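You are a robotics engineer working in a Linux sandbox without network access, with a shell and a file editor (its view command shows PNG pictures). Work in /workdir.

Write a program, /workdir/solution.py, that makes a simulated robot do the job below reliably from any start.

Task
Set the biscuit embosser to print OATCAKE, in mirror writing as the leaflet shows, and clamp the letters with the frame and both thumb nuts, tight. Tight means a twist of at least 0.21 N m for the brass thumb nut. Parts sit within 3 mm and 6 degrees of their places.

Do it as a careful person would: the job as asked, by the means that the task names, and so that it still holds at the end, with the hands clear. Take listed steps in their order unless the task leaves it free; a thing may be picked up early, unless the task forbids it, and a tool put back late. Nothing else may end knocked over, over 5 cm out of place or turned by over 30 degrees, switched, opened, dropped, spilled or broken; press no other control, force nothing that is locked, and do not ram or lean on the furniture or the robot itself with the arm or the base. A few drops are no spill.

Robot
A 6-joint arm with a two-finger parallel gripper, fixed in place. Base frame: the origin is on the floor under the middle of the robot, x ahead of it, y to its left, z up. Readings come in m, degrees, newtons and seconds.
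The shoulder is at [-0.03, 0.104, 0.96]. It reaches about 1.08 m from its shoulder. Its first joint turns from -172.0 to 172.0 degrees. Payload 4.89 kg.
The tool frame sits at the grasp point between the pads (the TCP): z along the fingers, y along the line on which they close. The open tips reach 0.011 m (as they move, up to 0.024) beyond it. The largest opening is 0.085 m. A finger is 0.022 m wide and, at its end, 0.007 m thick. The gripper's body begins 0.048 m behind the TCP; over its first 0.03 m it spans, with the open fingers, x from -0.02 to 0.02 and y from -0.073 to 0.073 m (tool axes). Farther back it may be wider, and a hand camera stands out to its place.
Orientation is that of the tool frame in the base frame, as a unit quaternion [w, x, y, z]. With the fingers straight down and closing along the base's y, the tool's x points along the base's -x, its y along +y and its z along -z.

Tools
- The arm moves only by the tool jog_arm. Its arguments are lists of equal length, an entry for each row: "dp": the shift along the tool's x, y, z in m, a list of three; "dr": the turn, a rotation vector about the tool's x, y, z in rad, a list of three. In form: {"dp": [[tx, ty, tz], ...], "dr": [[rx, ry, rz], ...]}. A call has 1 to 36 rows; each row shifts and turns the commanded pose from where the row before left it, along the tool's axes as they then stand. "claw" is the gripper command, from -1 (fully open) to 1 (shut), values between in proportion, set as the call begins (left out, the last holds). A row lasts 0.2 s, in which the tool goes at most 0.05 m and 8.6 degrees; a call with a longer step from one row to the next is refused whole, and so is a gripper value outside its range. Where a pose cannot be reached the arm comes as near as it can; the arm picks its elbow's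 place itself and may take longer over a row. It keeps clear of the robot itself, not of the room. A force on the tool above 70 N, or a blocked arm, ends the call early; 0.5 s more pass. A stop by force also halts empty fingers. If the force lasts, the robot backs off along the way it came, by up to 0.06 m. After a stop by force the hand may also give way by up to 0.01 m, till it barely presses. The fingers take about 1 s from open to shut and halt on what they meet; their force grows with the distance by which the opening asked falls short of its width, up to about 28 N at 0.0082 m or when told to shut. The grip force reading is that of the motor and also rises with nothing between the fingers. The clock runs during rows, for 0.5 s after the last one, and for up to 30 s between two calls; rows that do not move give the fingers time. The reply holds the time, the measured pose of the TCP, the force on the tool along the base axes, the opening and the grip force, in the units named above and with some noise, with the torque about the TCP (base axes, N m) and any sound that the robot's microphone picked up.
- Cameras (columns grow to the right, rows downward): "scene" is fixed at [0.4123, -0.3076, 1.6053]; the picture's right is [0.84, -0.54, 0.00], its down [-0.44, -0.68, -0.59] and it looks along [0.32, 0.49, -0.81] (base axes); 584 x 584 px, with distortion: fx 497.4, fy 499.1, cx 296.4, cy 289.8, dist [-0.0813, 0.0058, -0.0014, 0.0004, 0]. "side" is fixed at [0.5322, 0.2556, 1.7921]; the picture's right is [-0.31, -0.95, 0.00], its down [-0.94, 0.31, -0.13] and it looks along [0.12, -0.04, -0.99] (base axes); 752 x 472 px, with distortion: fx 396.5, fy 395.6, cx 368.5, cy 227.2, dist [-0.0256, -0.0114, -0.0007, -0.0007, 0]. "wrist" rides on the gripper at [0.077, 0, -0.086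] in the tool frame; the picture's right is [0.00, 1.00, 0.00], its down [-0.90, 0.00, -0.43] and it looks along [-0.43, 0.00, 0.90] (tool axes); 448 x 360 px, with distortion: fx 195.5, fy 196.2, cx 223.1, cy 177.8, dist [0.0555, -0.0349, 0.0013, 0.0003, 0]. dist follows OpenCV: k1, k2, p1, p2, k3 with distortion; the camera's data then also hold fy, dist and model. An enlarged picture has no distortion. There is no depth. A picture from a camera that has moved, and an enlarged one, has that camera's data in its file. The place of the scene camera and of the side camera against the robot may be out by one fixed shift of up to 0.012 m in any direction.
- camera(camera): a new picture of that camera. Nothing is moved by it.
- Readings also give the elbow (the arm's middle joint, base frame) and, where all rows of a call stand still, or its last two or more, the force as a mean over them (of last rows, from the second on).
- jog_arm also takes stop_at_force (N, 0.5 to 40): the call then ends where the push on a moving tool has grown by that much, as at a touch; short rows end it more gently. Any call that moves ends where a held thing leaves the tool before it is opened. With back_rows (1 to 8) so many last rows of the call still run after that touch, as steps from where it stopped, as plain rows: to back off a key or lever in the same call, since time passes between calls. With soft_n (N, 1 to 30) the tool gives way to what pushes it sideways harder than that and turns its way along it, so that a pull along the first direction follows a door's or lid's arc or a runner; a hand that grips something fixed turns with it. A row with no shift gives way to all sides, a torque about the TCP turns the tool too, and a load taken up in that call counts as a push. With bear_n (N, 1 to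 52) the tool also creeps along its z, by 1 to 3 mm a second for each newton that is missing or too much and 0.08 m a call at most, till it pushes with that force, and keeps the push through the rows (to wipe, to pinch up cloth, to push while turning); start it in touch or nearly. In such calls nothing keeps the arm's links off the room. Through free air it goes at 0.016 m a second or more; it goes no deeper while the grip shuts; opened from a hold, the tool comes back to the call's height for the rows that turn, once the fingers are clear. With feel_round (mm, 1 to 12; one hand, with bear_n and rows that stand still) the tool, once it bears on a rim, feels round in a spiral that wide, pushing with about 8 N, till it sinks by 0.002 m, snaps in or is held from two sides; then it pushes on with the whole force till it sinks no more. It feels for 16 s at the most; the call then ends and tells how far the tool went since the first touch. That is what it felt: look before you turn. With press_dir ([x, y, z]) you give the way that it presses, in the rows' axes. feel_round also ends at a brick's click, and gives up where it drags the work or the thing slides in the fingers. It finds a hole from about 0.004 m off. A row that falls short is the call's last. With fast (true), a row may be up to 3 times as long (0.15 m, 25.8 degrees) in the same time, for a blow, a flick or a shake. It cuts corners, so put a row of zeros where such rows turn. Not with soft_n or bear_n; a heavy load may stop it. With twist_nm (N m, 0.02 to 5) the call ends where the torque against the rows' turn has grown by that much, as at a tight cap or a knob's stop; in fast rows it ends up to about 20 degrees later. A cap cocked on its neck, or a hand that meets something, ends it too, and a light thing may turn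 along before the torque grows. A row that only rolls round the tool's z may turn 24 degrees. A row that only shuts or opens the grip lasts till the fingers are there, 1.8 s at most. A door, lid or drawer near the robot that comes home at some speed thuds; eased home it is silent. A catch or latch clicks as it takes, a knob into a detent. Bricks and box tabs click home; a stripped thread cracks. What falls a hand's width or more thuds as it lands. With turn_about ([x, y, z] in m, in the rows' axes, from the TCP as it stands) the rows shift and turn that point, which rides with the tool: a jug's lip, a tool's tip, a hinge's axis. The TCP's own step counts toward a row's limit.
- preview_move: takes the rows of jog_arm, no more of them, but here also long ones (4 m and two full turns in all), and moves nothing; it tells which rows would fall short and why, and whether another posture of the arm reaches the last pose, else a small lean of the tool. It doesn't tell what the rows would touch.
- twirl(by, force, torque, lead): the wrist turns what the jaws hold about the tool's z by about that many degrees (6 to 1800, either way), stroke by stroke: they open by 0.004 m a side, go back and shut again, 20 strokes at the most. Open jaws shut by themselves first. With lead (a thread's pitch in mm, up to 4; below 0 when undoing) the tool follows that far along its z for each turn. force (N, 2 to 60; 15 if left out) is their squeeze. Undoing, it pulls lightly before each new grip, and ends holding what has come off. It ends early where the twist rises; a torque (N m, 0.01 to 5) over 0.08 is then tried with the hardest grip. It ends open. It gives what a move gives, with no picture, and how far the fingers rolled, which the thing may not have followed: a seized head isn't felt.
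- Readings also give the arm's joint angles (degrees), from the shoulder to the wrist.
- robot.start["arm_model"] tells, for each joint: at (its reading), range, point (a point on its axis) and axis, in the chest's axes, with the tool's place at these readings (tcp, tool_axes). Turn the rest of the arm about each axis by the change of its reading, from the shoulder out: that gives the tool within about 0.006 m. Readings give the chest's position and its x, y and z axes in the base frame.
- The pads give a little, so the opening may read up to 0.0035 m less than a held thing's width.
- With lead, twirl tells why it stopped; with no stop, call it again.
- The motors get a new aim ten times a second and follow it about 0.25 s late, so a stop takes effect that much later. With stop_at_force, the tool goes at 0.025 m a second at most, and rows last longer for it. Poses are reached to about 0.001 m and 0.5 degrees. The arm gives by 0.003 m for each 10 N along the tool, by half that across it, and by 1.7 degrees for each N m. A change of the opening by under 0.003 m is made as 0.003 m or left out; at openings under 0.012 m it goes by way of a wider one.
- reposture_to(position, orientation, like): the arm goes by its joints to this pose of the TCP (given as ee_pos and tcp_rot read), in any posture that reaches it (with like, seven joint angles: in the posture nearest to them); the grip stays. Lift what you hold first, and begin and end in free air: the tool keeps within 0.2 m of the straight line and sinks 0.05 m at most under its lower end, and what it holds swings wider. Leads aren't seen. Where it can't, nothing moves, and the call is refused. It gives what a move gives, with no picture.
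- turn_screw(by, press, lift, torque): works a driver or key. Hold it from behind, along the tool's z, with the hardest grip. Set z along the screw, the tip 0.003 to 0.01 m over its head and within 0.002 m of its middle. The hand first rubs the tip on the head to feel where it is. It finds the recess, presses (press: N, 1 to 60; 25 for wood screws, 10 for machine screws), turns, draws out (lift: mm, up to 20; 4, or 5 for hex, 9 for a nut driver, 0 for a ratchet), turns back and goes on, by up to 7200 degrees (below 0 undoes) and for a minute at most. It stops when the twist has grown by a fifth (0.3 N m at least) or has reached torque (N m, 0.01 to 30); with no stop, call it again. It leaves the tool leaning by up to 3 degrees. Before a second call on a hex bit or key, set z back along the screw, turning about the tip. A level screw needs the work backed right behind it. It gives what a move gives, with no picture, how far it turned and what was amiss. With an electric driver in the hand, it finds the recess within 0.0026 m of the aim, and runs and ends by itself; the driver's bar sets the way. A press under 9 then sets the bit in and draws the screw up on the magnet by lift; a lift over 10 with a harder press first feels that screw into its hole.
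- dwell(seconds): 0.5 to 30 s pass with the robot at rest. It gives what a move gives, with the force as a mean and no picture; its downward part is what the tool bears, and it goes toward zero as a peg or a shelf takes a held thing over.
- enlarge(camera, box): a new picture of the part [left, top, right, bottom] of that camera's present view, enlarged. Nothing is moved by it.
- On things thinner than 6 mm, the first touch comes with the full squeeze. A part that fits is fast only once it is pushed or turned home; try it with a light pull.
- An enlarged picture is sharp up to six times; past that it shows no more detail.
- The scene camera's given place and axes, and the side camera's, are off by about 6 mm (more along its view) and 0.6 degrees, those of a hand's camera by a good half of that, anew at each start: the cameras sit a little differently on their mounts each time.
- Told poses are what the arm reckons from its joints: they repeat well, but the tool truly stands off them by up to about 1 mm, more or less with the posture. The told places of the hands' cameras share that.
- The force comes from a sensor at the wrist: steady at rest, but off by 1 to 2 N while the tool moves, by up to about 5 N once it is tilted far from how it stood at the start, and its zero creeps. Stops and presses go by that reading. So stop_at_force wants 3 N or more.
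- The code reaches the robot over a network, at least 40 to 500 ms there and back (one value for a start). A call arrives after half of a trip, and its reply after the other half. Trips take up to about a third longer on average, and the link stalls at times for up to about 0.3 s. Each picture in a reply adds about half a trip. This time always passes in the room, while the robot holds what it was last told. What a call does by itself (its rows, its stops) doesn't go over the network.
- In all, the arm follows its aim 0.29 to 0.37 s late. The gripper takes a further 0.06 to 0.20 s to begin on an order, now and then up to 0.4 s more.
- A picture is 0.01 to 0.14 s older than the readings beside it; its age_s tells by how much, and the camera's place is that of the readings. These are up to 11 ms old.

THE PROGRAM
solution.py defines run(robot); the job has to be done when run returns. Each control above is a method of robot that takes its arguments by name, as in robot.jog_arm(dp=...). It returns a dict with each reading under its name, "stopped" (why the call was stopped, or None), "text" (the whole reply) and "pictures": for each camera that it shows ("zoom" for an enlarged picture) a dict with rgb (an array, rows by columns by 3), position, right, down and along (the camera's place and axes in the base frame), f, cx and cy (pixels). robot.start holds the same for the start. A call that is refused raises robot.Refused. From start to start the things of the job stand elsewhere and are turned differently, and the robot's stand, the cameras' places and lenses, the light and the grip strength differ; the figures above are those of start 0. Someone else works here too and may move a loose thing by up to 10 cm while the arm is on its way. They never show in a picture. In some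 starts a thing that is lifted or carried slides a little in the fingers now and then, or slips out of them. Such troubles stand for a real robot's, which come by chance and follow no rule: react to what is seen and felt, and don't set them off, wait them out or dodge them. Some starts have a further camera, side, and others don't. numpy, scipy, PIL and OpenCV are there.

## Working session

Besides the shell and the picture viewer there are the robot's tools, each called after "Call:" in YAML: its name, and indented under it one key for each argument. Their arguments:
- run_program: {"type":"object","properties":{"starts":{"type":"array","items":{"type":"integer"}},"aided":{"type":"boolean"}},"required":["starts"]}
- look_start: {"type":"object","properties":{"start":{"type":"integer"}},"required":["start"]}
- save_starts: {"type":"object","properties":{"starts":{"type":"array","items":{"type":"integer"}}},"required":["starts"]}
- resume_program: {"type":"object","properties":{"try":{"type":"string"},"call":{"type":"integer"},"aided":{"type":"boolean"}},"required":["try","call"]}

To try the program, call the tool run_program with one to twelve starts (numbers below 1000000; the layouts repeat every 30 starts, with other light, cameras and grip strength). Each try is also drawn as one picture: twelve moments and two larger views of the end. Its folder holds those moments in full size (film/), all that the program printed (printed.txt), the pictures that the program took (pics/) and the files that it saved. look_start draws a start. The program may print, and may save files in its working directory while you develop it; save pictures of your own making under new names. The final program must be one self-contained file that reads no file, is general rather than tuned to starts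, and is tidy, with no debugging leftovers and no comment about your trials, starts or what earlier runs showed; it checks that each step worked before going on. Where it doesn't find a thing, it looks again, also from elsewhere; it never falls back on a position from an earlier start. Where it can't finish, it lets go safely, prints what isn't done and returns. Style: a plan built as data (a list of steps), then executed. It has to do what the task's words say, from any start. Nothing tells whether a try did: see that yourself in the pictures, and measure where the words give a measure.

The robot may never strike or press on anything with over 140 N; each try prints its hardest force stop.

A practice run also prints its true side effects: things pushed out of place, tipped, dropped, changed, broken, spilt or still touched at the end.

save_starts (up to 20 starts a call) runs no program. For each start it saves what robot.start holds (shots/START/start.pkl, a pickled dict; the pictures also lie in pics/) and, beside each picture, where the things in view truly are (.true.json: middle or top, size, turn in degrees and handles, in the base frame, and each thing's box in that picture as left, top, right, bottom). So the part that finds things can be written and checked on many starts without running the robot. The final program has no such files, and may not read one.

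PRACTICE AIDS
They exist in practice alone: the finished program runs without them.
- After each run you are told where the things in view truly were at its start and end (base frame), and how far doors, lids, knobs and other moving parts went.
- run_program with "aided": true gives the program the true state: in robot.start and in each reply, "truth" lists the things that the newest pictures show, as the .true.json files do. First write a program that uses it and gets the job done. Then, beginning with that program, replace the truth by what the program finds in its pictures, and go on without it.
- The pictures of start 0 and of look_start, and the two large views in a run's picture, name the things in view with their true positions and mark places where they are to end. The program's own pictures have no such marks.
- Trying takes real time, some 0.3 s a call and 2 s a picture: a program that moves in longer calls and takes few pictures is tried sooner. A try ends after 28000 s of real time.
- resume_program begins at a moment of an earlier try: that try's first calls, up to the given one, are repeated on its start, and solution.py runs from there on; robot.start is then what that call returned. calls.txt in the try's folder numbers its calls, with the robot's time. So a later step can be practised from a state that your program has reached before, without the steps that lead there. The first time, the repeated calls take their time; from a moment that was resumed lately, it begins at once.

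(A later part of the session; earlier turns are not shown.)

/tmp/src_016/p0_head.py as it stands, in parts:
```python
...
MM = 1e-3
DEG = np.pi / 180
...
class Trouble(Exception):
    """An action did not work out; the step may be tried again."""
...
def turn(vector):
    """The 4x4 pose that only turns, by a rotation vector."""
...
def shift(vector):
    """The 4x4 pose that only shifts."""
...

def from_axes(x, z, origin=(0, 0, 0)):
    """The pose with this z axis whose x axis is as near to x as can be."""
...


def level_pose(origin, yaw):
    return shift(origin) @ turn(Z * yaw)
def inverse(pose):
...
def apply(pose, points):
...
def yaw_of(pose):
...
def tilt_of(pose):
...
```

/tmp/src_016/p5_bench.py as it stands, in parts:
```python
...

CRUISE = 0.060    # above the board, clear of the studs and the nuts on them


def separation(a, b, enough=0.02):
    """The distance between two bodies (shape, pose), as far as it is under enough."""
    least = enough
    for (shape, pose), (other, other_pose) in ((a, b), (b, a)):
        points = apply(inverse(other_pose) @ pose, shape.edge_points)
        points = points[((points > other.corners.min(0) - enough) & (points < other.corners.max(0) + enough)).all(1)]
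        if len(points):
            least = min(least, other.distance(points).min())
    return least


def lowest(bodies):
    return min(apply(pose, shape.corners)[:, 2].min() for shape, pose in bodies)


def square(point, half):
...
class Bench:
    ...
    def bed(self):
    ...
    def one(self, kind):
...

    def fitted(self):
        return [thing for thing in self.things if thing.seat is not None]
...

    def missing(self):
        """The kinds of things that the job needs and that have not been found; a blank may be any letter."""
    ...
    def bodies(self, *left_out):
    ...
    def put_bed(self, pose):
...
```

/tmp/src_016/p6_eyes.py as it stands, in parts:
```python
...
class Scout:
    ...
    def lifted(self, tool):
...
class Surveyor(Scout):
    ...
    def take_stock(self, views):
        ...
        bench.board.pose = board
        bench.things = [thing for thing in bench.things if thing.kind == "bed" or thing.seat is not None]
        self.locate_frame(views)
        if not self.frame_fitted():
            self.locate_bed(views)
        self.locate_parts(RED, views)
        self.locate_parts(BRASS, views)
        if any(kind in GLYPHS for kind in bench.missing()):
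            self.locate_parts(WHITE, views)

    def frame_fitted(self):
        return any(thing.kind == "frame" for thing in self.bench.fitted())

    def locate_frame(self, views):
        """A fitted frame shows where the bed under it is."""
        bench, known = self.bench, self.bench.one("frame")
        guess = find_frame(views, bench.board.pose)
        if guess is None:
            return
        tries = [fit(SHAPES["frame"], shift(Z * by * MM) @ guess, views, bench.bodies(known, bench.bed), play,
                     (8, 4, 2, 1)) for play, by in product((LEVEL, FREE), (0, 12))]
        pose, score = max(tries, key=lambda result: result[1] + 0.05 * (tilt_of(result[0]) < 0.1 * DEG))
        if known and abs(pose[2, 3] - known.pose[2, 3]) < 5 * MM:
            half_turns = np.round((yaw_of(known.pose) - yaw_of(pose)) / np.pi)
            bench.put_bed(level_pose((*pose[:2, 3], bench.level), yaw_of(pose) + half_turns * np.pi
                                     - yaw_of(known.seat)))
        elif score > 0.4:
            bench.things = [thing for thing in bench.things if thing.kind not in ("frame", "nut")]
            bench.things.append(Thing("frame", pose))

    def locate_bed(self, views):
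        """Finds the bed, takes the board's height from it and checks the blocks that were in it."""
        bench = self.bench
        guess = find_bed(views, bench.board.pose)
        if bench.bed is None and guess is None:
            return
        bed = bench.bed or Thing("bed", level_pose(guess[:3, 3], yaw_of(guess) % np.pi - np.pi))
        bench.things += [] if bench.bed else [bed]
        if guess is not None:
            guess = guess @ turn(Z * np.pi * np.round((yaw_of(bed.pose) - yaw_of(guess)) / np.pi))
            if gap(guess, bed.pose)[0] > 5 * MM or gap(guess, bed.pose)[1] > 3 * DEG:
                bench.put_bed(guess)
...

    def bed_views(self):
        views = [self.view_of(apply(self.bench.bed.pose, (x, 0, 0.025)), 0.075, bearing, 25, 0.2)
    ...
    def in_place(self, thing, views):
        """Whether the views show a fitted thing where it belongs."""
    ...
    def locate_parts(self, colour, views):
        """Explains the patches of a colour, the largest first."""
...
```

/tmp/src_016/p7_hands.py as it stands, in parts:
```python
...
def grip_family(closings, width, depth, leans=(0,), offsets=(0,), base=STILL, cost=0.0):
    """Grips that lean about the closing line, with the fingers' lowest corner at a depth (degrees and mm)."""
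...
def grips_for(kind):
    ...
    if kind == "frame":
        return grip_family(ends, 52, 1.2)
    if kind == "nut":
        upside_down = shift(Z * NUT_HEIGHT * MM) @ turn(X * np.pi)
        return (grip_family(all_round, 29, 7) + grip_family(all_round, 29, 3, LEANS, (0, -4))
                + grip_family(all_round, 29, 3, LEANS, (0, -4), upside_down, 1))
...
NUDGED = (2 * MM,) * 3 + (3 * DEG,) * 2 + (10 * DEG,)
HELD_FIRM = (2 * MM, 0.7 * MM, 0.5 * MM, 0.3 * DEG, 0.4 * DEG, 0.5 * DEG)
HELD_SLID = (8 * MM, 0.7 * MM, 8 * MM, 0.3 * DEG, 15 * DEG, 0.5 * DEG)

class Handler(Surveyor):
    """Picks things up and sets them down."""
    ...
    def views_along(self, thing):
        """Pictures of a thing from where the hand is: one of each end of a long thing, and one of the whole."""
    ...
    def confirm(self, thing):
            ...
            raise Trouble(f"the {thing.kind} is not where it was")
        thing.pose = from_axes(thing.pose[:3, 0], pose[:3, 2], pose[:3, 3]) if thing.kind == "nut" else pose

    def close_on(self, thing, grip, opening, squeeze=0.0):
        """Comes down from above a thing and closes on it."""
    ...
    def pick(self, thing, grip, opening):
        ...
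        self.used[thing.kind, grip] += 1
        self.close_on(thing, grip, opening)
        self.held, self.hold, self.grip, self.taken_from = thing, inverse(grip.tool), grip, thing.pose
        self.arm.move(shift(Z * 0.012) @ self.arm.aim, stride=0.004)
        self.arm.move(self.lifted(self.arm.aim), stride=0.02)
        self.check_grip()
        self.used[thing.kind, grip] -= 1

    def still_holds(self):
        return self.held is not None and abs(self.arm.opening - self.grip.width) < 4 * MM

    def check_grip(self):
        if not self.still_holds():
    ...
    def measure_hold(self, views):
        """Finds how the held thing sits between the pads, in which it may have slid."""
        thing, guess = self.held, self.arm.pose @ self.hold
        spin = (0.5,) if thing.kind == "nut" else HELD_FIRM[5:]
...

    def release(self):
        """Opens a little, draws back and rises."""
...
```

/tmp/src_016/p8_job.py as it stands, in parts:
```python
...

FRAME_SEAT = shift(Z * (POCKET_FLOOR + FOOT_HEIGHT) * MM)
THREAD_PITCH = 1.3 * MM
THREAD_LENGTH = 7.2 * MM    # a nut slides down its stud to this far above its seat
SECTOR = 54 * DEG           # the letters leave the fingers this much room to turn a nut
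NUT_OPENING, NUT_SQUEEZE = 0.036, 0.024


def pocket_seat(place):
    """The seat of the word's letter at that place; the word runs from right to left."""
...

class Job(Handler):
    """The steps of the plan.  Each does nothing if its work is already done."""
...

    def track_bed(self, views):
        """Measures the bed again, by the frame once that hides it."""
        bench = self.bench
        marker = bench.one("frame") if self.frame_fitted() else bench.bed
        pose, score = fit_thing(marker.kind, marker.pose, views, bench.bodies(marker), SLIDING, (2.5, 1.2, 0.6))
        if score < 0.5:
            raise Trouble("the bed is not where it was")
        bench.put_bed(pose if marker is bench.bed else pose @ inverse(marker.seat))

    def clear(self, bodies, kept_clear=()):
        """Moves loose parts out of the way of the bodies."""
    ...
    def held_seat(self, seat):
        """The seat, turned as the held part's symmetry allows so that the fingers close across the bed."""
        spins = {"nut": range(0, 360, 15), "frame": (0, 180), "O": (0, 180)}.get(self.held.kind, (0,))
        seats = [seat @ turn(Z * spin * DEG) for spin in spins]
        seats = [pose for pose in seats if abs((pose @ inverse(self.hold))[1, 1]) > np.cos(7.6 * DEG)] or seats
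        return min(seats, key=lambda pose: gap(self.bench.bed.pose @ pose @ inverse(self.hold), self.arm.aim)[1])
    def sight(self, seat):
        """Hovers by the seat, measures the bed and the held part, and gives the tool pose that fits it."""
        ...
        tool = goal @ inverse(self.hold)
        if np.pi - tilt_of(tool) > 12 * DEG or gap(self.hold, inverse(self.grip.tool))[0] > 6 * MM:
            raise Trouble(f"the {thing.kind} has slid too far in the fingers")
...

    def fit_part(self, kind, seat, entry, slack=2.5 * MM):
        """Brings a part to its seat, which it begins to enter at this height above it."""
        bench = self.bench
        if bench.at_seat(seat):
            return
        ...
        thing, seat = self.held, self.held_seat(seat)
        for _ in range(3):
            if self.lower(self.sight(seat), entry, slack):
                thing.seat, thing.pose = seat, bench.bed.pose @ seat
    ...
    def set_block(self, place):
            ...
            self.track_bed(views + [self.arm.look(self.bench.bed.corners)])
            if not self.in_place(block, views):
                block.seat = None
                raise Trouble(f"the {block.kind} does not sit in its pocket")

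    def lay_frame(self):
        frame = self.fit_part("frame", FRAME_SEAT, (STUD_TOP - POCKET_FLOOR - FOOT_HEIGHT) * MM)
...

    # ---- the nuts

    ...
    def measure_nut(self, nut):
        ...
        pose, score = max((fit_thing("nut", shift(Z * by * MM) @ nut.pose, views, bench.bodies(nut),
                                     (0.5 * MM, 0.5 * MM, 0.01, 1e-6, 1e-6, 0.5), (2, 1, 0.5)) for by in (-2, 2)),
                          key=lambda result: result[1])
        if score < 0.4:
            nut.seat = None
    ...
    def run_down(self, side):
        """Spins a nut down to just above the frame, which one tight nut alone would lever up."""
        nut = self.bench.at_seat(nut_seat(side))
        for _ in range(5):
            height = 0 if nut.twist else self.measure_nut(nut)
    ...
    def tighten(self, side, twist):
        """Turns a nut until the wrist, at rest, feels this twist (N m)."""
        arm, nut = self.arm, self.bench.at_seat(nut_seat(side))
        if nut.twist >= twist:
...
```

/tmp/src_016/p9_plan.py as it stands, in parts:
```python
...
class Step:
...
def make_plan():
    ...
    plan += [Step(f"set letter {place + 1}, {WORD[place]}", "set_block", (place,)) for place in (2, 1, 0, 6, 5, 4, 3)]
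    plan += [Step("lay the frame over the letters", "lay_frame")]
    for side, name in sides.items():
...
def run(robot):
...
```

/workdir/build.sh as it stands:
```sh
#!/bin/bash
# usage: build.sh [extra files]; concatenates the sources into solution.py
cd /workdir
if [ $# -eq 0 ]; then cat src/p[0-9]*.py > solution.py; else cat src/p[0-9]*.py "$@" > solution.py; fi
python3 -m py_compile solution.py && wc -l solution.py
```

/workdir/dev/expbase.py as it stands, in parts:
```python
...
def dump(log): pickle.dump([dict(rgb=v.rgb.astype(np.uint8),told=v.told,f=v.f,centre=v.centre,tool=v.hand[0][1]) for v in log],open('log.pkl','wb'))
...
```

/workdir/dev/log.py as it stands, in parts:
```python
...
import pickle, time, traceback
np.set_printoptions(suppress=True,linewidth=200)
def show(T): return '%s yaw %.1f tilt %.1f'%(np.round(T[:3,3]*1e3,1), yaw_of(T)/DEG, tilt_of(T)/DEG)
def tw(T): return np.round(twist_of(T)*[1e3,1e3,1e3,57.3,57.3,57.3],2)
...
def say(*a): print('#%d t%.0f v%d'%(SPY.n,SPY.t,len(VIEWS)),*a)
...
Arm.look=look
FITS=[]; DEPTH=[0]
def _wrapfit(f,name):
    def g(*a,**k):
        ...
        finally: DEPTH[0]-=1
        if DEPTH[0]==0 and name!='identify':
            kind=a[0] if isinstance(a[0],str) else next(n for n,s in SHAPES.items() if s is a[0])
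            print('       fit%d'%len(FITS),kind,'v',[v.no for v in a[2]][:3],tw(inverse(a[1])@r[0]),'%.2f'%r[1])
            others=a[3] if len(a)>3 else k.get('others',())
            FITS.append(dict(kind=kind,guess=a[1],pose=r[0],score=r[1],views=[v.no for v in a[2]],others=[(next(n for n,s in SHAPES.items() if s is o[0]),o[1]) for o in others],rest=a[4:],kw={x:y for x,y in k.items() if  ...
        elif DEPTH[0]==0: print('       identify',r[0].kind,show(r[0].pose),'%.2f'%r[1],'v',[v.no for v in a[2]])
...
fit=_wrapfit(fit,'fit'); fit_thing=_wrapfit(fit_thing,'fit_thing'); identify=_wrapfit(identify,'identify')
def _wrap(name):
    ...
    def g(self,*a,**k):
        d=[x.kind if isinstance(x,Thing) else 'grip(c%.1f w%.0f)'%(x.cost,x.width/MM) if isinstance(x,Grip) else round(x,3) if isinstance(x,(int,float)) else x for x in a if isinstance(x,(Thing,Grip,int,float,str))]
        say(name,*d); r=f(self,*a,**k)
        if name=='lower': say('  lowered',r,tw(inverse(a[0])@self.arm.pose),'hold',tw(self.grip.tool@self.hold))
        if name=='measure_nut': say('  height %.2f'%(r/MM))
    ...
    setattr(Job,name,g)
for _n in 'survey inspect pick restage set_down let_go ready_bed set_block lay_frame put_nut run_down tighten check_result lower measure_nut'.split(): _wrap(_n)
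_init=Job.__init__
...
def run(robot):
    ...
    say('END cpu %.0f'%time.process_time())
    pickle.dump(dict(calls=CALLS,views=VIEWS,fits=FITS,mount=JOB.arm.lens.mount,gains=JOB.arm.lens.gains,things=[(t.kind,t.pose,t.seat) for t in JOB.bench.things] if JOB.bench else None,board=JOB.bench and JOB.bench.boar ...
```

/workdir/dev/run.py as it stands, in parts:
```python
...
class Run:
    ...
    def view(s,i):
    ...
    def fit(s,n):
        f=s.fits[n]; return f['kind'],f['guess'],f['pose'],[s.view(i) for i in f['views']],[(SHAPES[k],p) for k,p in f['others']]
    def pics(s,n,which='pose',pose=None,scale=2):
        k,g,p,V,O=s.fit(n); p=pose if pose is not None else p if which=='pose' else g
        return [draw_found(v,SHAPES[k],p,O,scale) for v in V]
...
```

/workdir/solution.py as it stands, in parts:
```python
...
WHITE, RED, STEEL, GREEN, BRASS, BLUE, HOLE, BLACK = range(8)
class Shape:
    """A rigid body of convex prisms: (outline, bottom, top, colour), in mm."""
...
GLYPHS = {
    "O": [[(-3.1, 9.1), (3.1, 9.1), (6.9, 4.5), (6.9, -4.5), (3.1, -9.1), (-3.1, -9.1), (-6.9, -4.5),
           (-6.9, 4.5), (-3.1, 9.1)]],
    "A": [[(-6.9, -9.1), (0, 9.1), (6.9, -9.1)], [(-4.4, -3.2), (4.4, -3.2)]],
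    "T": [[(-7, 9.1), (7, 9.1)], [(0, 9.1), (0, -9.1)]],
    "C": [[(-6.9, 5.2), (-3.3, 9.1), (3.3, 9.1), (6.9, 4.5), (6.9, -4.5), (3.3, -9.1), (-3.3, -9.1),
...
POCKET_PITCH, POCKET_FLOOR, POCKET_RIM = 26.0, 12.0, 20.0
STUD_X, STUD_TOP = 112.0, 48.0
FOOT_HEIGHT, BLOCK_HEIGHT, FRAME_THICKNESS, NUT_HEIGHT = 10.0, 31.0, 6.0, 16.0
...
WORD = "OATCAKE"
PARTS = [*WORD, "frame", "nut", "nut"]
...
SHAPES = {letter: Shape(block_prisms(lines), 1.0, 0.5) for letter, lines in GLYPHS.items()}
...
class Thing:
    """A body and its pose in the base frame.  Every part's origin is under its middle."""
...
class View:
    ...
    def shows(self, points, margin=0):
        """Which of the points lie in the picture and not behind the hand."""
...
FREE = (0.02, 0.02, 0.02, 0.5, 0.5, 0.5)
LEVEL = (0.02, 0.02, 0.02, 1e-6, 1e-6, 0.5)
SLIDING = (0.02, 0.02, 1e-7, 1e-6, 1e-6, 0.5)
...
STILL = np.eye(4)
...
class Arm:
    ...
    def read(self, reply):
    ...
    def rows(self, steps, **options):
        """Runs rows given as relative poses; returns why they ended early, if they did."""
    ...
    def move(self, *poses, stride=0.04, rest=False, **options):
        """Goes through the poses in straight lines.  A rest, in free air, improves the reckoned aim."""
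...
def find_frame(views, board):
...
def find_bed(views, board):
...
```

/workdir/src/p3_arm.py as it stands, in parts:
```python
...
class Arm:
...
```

View /workdir/dev/a.png

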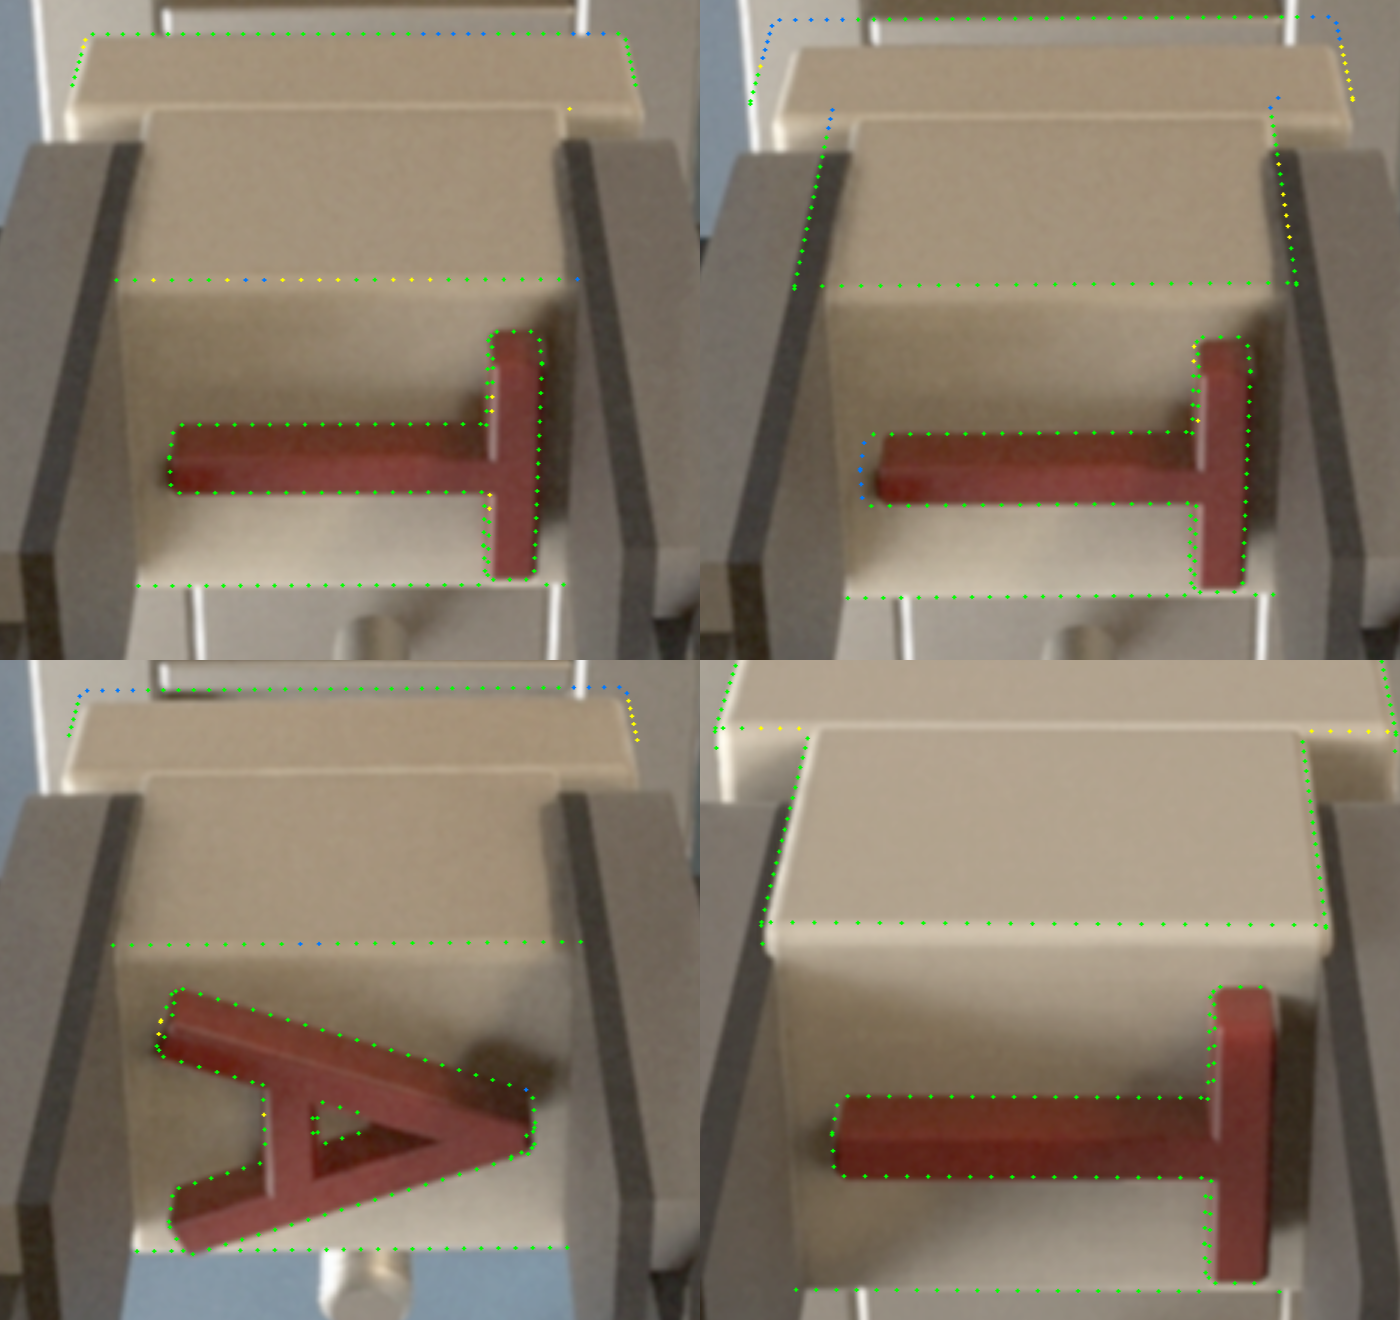

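```bash
cd /workdir; cat > /tmp/sub.py <<'EOF'
def sub(f,a,b):
    f='/workdir/'+f; s=open(f).read(); assert s.count(a)==1,(f,s.count(a),a); open(f,'w').write(s.replace(a,b))
def between(f,a,b,new):
    f='/workdir/'+f; s=open(f).read(); i=s.index(a); j=s.index(b,i) if b else len(s); open(f,'w').write(s[:i]+new+s[j:])
EOF
python3 - <<'EOF'
import sys; sys.path.insert(0,'/tmp')
from sub import *
# ---- bench
sub('src/p5_bench.py','''CRUISE = 0.060    # above the board, clear of the studs and the nuts on them

''','''CRUISE = 0.060    # above the board, clear of the studs and the nuts on them
FRAME_SEAT = shift(Z * (POCKET_FLOOR + FOOT_HEIGHT) * MM)


def pocket_seat(place):
    """The seat of the word's letter at that place; the word runs from right to left."""
    return shift(np.array([((len(WORD) - 1) / 2 - place) * POCKET_PITCH, 0, POCKET_FLOOR]) * MM)


def nut_seat(side):
    return FRAME_SEAT @ shift(np.array([side * STUD_X, 0, FRAME_THICKNESS]) * MM)


def spins_of(kind):
    """The turns about its z that leave a part looking the same."""
    return [turn(Z * angle * DEG) for angle in range(0, 360, {"nut": 15, "frame": 180, "O": 180}.get(kind, 360))]

''')
between('src/p5_bench.py','    def fitted(self):','    def missing(self):','''    def fitted(self, kinds=PARTS):
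        return [thing for thing in self.things if thing.seat is not None and thing.kind in kinds]

    def loose_parts(self):
        return [thing for thing in self.things if thing.seat is None and thing.kind in PARTS + ["blank"]]

    def at_seat(self, kind, seat):
        return next((thing for thing in self.fitted([kind]) if np.hypot(*(thing.seat - seat)[:2, 3]) < 0.01), None)

    def adopt(self, thing):
        """Counts a part as fitted if it lies on a seat of its own, or is a nut on a stud."""
        pose = inverse(self.bed.pose) @ thing.pose
        if thing.kind == "nut":
            seat = nut_seat(np.sign(pose[0, 3]))
            aside, rise = np.hypot(*(pose - seat)[:2, 3]), pose[2, 3] - seat[2, 3]
            if aside < 5 * MM and -4 * MM < rise < STUD_TOP * MM - seat[2, 3] and tilt_of(pose) < 15 * DEG:
                thing.seat = shift(Z * rise) @ seat
            return
        seats = [pocket_seat(place) for place, letter in enumerate(WORD) if letter == thing.kind]
        for seat, spin in product([FRAME_SEAT] if thing.kind == "frame" else seats, spins_of(thing.kind)):
            if np.abs(apply(pose - seat @ spin, thing.shape.corners)).max() < 3.5 * MM:
                thing.seat = seat @ spin

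    def assembly(self):
        """The bed with the letters and the frame that are fitted on it as one shape, and the bodies round it."""
        parts, prisms = self.fitted([*WORD, "frame"]), list(self.bed.shape.prisms)
        for part in parts:
            turned, offset = part.seat[:2, :2].T, part.seat[:3, 3] / MM
            prisms += [(outline @ turned + offset[:2], low + offset[2], high + offset[2], colour)
                       for outline, low, high, colour in part.shape.prisms]
        return Shape(prisms, 2.0, 0.5), self.bodies(self.bed, *parts)

''')
# ---- survey
between('src/p6_eyes.py','        bench.things = [thing for thing in bench.things if thing.kind == "bed" or thing.seat is not None]','    def bed_views(self):','''        bench.things = [thing for thing in bench.things if thing.kind == "bed" or thing.seat is not None]
        frame = self.locate_frame(views)
        if frame and not bench.one("frame"):
            bench.things.append(frame)
        self.locate_bed(views, frame)
        self.locate_parts(RED, views)
        self.locate_parts(BRASS, views)
        if any(kind in GLYPHS for kind in bench.missing()):
            self.locate_parts(WHITE, views)
        if bench.bed:
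            for thing in bench.loose_parts():
                bench.adopt(thing)

    def locate_frame(self, views):
        bench = self.bench
        guess = find_frame(views, bench.board.pose)
        if guess is None:
            return None
        tries = [fit(SHAPES["frame"], shift(Z * by * MM) @ guess, views, bench.bodies(bench.one("frame"), bench.bed),
                     play, (8, 4, 2, 1)) for play, by in product((LEVEL, FREE), (0, 12))]
        pose, score = max(tries, key=lambda result: result[1] + 0.05 * (tilt_of(result[0]) < 0.1 * DEG))
        return Thing("frame", pose) if score > 0.4 else None

    def locate_bed(self, views, frame):
        """The bed is where the board is hidden, or where it was, or under the frame."""
        bench = self.bench
        guesses = [find_bed(views, bench.board.pose)]
        if bench.bed:
            guesses += [bench.bed.pose, frame and frame.pose]
        known = yaw_of(bench.bed.pose if bench.bed else bench.board.pose)
        guesses = [level_pose((*guess[:2, 3], bench.level), known + (yaw_of(guess) - known + np.pi / 2) % np.pi - np.pi / 2)
                   for guess in guesses if guess is not None]
        if not guesses:
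            return
        if not bench.bed:
            bench.things.append(Thing("bed", guesses[0]))
        else:
            shape, others = bench.assembly()
            near = [view for view in views if any(view.shows(guess[:3, 3]) for guess in guesses)] or views
            bench.put_bed(max((fit(shape, guess, near, others, SLIDING, (6, 3, 1.5)) for guess in guesses),
                              key=lambda result: result[1])[0])
        close = self.bed_views()
        pose, score = self.measure_bed(close + views * (not bench.fitted()))
        if score < 0.45 and not bench.fitted():
            bench.things.remove(bench.bed)
            return
        if not bench.fitted():
            pose = fit(bench.bed.shape, pose, close + views, bench.bodies(bench.bed), LEVEL, (1.5, 0.8, 0.5))[0]
            bench.board.pose[2, 3] = pose[2, 3]
        bench.put_bed(pose)
        if not bench.fitted(["frame"]):
            bench.things = [thing for thing in bench.things if thing.seat is None or self.in_place(thing, close)]

    def measure_bed(self, views):
        """The bed's pose and score: by its own edges while a pocket is open, and then by all that it carries."""
        bench, reaches = self.bench, (2.5, 1.2, 0.6)
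        if len(bench.fitted(GLYPHS)) < len(WORD):
            return fit_thing("bed", bench.bed.pose, views, bench.bodies(bench.bed), SLIDING, reaches)
        shape, others = bench.assembly()
        return fit(shape, bench.bed.pose, views, others, SLIDING, reaches)

''')
# ---- hands
between('src/p7_hands.py','HELD_FIRM =','class Handler','''# How a held thing may sit between the pads: as gripped, sunk, or slid any way.
# For each: the play of the fit, its first shifts along x and z (mm), and the score by which it must win.
HOLDS = [((MM, MM, 0.1 * MM, 0.1 * DEG, 0.1 * DEG), [(0, 0)], 0.0),
         ((0.15 * MM, 0.5 * MM, 10 * MM, 0.1 * DEG, 0.1 * DEG), [(0, -3), (0, -7)], 0.05),
         ((8 * MM, MM, 8 * MM, 0.1 * DEG, 15 * DEG), list(product((-5, 0, 5), (0, -5))), 0.12)]


''')
between('src/p7_hands.py','        self.close_on(thing, grip, opening)\n        self.held','    def still_holds','''        self.close_on(thing, grip, opening)
        miss = (inverse(thing.pose @ grip.tool) @ self.arm.pose)[:3, 3] * (1, 0, 1)
        self.held, self.hold, self.grip, self.taken_from = thing, inverse(grip.tool @ shift(miss)), grip, thing.pose
        if self.arm.move(shift(Z * 0.012) @ self.arm.aim, stride=0.004, stop_at_force=8) and self.still_holds():
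            self.release()
            raise Trouble(f"the {thing.kind} is caught on something")
        self.arm.move(self.lifted(self.arm.aim), stride=0.02)
        self.check_grip()
        self.used[thing.kind, grip] -= 1

''')
between('src/p7_hands.py','        thing, guess = self.held, self.arm.pose @ self.hold','    def release','''        thing, believed = self.held, self.arm.pose @ self.hold
        is_nut, results = thing.kind == "nut", []
        guess = with_x(believed, self.arm.pose) if is_nut else believed
        for play, shifts, handicap in HOLDS:
            for x, z in shifts:
                pose, score = fit_thing(thing.kind, guess @ shift(np.array([x, 0, z]) * MM), views, (),
                                        (*play, 0.5 if is_nut else 0.4 * DEG), (3 if handicap else 1.8, 1.2, 0.6))
                results.append((score - handicap, pose))
            if max(score for score, _ in results) > 0.8:
                break
        score, pose = max(results, key=lambda result: result[0])
        if score < 0.4:
            raise Trouble(f"the {thing.kind} cannot be made out in the fingers")
        thing.pose = with_x(pose, believed) if is_nut else pose
        self.hold = inverse(self.arm.pose) @ thing.pose

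''')
sub('src/p7_hands.py','thing.pose = from_axes(thing.pose[:3, 0], pose[:3, 2], pose[:3, 3]) if thing.kind == "nut" else pose','thing.pose = with_x(pose, thing.pose) if thing.kind == "nut" else pose')
between('src/p0_head.py','def from_axes','def level_pose','''def with_x(pose, other):
    """The pose, spun about its z till its x axis is as near to the other's as can be."""
    return pose @ turn(Z * yaw_of(inverse(pose) @ other))


''')
# ---- job
between('src/p8_job.py','FRAME_SEAT =','THREAD_PITCH','')
between('src/p8_job.py','def pocket_seat','class Job','')
between('src/p8_job.py','    def track_bed','    def clear','''    def track_bed(self, views):
        pose, score = self.measure_bed(views)
        if score < 0.5:
            raise Trouble("the bed is not where it was")
        self.bench.put_bed(pose)

''')
sub('src/p8_job.py','''        spins = {"nut": range(0, 360, 15), "frame": (0, 180), "O": (0, 180)}.get(self.held.kind, (0,))
        seats = [seat @ turn(Z * spin * DEG) for spin in spins]
''','''        seats = [seat @ spin for spin in spins_of(self.held.kind)]
''')
between('src/p8_job.py','        if np.pi - tilt_of(tool) > 12 * DEG','    def fit_part','''        slid = (inverse(self.grip.tool) - self.hold)[:3, 3]
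        if np.pi - tilt_of(tool) > 12 * DEG or abs(slid[0]) > 4 * MM or abs(slid[2]) > self.grip_depth():
            raise Trouble(f"the {thing.kind} has slid too far in the fingers")
        return tool

    def grip_depth(self):
        return {"frame": 3, "nut": 6}.get(self.held.kind, 9) * MM

    def lower(self, tool, entry, slack, feel):
        """Lowers the held part, and may feel for its way where it catches; tells whether it is home."""
        arm = self.arm
        arm.move(self.lifted(tool), rest=True)
        if not arm.move(shift(Z * (entry + 0.005)) @ tool, stride=0.005, stop_at_force=6):
            arm.settle(shift(Z * (entry + 0.004)) @ tool)
            arm.move(shift(-Z * 0.003) @ tool, stride=0.002, stop_at_force=6)
        for push in [dict(bear_n=8)] + [dict(bear_n=5, feel_round=4), dict(bear_n=8)] * 2 * feel:
            self.check_grip()
            height = arm.pose[2, 3] - tool[2, 3]
            if height < slack or height > entry + 0.004:
                break
            arm.rows([STILL] * 4, **push)
        return arm.pose[2, 3] - tool[2, 3] < slack

''')
sub('src/p8_job.py','if bench.at_seat(seat):','if bench.at_seat(kind, seat):')
sub('src/p8_job.py','''        for _ in range(3):
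            if self.lower(self.sight(seat), entry, slack):''','''        for feel in (False, True, True, True):
            if self.lower(self.sight(seat), entry, slack, feel):''')
between('src/p8_job.py','    def lay_frame','    # ---- the nuts','''    def check_letters(self):
        if self.bench.fitted(["frame"]):
            return
        views = self.bed_views()
        self.track_bed(views)
        for block in self.bench.fitted(GLYPHS):
            self.check_seat(block, views)

    def check_seat(self, thing, views):
        if not self.in_place(thing, views):
            thing.seat = None
            raise Trouble(f"the {thing.kind} does not sit in its pocket")

    def lay_frame(self):
        frame = self.fit_part("frame", FRAME_SEAT, (STUD_TOP - POCKET_FLOOR - FOOT_HEIGHT) * MM)
        if frame:
            pose, score = fit(frame.shape, frame.pose, self.views_along(frame), self.bench.bodies(frame), PITCHING)
            if score < 0.6 or np.abs(apply(pose - frame.pose, frame.shape.corners)).max() > 4 * MM:
                frame.seat = None
                raise Trouble("the frame does not lie on the blocks' feet")

''')
sub('src/p8_job.py','''            if not self.in_place(block, views):
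                block.seat = None
                raise Trouble(f"the {block.kind} does not sit in its pocket")
''','''            self.check_seat(block, views)
''')
sub('src/p8_job.py','NUT_OPENING, NUT_SQUEEZE = 0.036, 0.024\n','''NUT_OPENING, NUT_SQUEEZE = 0.036, 0.024
PITCHING = (0.5 * MM, 2 * MM, 0.01, 1e-6, 0.2, 0.02)    # the play of a frame that may hang on a stud
ON_STUD = (MM, MM, 0.01, 1e-6, 1e-6, 0.5)
''')
sub('src/p8_job.py','''                                     (0.5 * MM, 0.5 * MM, 0.01, 1e-6, 1e-6, 0.5), (2, 1, 0.5)) for by in (-2, 2)),
                          key=lambda result: result[1])
        if score < 0.4:''','''                                     ON_STUD, (3, 1.5, 0.6)) for by in (-3, 0, 3)), key=lambda result: result[1])
        if score < 0.55:''')
sub('src/p8_job.py','nut = self.bench.at_seat(nut_seat(side))\n        for','nut = self.bench.at_seat("nut", nut_seat(side))\n        for')
sub('src/p8_job.py','self.arm, self.bench.at_seat(nut_seat(side))','self.arm, self.bench.at_seat("nut", nut_seat(side))')
sub('src/p9_plan.py','''    plan += [Step("lay the frame over the letters", "lay_frame")]''','''    plan += [Step("check the letters", "check_letters"), Step("lay the frame over the letters", "lay_frame")]''')
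s=open('dev/log.py').read()
s=s.replace("next(n for n,s in SHAPES.items() if s is a[0])","next((n for n,s in SHAPES.items() if s is a[0]),'assembly')")
s=s.replace("FITS.append(dict(kind=kind,","FITS.append(dict(prisms=a[0].prisms if kind=='assembly' else None,kind=kind,")
s=s.replace("check_result lower","check_result check_letters lower")
s=s.replace("say(name,*d); r=f(self,*a,**k)","""
        if name=='measure_hold':
            DEPTH[0]+=1; h=self.hold
            try: r=f(self,*a,**k)
            finally: DEPTH[0]-=1
            say('  hold change',tw(inverse(h)@self.hold),'total',tw(self.grip.tool@self.hold),'v',a[0][0].no,HS[-9:]); HS.clear(); return r
        say(name,*d); r=f(self,*a,**k)""".lstrip('\n').lstrip()).replace("lower measure_nut","lower measure_hold measure_nut")
s=s.replace("        if DEPTH[0]==0 and name!='identify':","        if DEPTH[0]==1 and name=='fit_thing' and a[3]==(): HS.append(round(r[1],2))\n        if DEPTH[0]==0 and name!='identify':").replace("FITS=[];","FITS=[]; HS=[];")
s=s.replace("HS.append(round(r[1],2))","HS.append(round(float(r[1]),2))")
s=s.replace(",'hold',tw(self.grip.tool@self.hold))",")")
open('dev/log.py','w').write(s)
s=open('dev/run.py').read()
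s=s.replace("f=s.fits[n]; return","f=s.fits[n]\n        if f.get('prisms'): SHAPES['assembly']=Shape(f['prisms'],2.0,0.5)\n        return")
open('dev/run.py','w').write(s)
EOF
grep -n "from_axes\|frame_fitted" src/*; ./build.sh dev/log.py; python3 -m pyflakes solution.py 2>&1 | head
```

```text
1878 solution.py
python3.13: No module named pyflakes
```

```bash
cd /workdir; python3 - <<'EOF'
import sys; sys.path.insert(0,'/tmp')
from sub import *
between('src/p8_job.py','        slid = (inverse(self.grip.tool)','    def lower','''        overhang = abs((inverse(self.grip.tool) - self.hold)[0, 3])
        if np.pi - tilt_of(tool) > 12 * DEG or (thing.kind in GLYPHS and overhang > 4 * MM):
            raise Trouble(f"the {thing.kind} has slid too far in the fingers")
        return tool

''')
sub('src/p7_hands.py','grip_family(ends, 52, 1.2)','grip_family(ends, 52, -0.8)')
sub('src/p7_hands.py','grip_family(all_round, 29, 7)','grip_family(all_round, 29, 4)')
EOF
./build.sh dev/log.py
cat > dev/names.py <<'EOF'
import ast,builtins,sys
src=open(sys.argv[1]).read(); t=ast.parse(src)
defined=set(dir(builtins)); used=set(); attrs=set(); funcs=set()
for n in ast.walk(t):
    if isinstance(n,(ast.FunctionDef,ast.ClassDef)): defined.add(n.name); funcs.add(n.name)
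    elif isinstance(n,ast.arg): defined.add(n.arg)
    elif isinstance(n,ast.Name): (used if isinstance(n.ctx,ast.Load) else defined).add(n.id)
    elif isinstance(n,ast.alias): defined.add((n.asname or n.name).split('.')[0])
    elif isinstance(n,ast.ExceptHandler) and n.name: defined.add(n.name)
    elif isinstance(n,ast.Attribute): attrs.add(n.attr)
    elif isinstance(n,ast.Constant) and isinstance(n.value,str): attrs.add(n.value)
print('undefined',used-defined); print('unused',sorted(x for x in defined-set(dir(builtins))-used-attrs if not x.startswith('_')))
selfattr={n.attr for n in ast.walk(t) if isinstance(n,ast.Attribute) and isinstance(n.ctx,ast.Load) and (isinstance(n.value,ast.Name) and n.value.id in('self','bench','arm') or isinstance(n.value,ast.Attribute) and n.value.attr in('bench','arm','linkage'))}
stored={n.attr for n in ast.walk(t) if isinstance(n,ast.Attribute) and isinstance(n.ctx,ast.Store)}
print('unknown attrs',selfattr-stored-defined); print('long lines',[i+1 for i,l in enumerate(src.split('\n')) if len(l)>120])
EOF
cat src/p[0-9]*.py > /tmp/plain.py; python3 dev/names.py /tmp/plain.py
```

```text
1875 solution.py
undefined set()
unused ['run']
unknown attrs set()
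long lines [1139, 1184]
```

```bash
cd /workdir; python3 - <<'EOF'
s=open('dev/log.py').read()
s=s.replace("np.set_printoptions(","import builtins\nLOG=[]\ndef print(*a):\n    line=' '.join(str(x) for x in a); LOG.append(line)\n    if line.startswith(('Trouble','Not done','Traceback','The hand')): builtins.print(line[-400:] if line.startswith('Traceback') else line[:160])\nnp.set_printoptions(",1)
s=s.replace("    pickle.dump(dict(calls","    open('log.txt','w').write('\\n'.join(LOG)+'\\n')\n    pickle.dump(dict(calls")
open('dev/log.py','w').write(s)
EOF
./build.sh dev/log.py
```

```text
1881 solution.py
```

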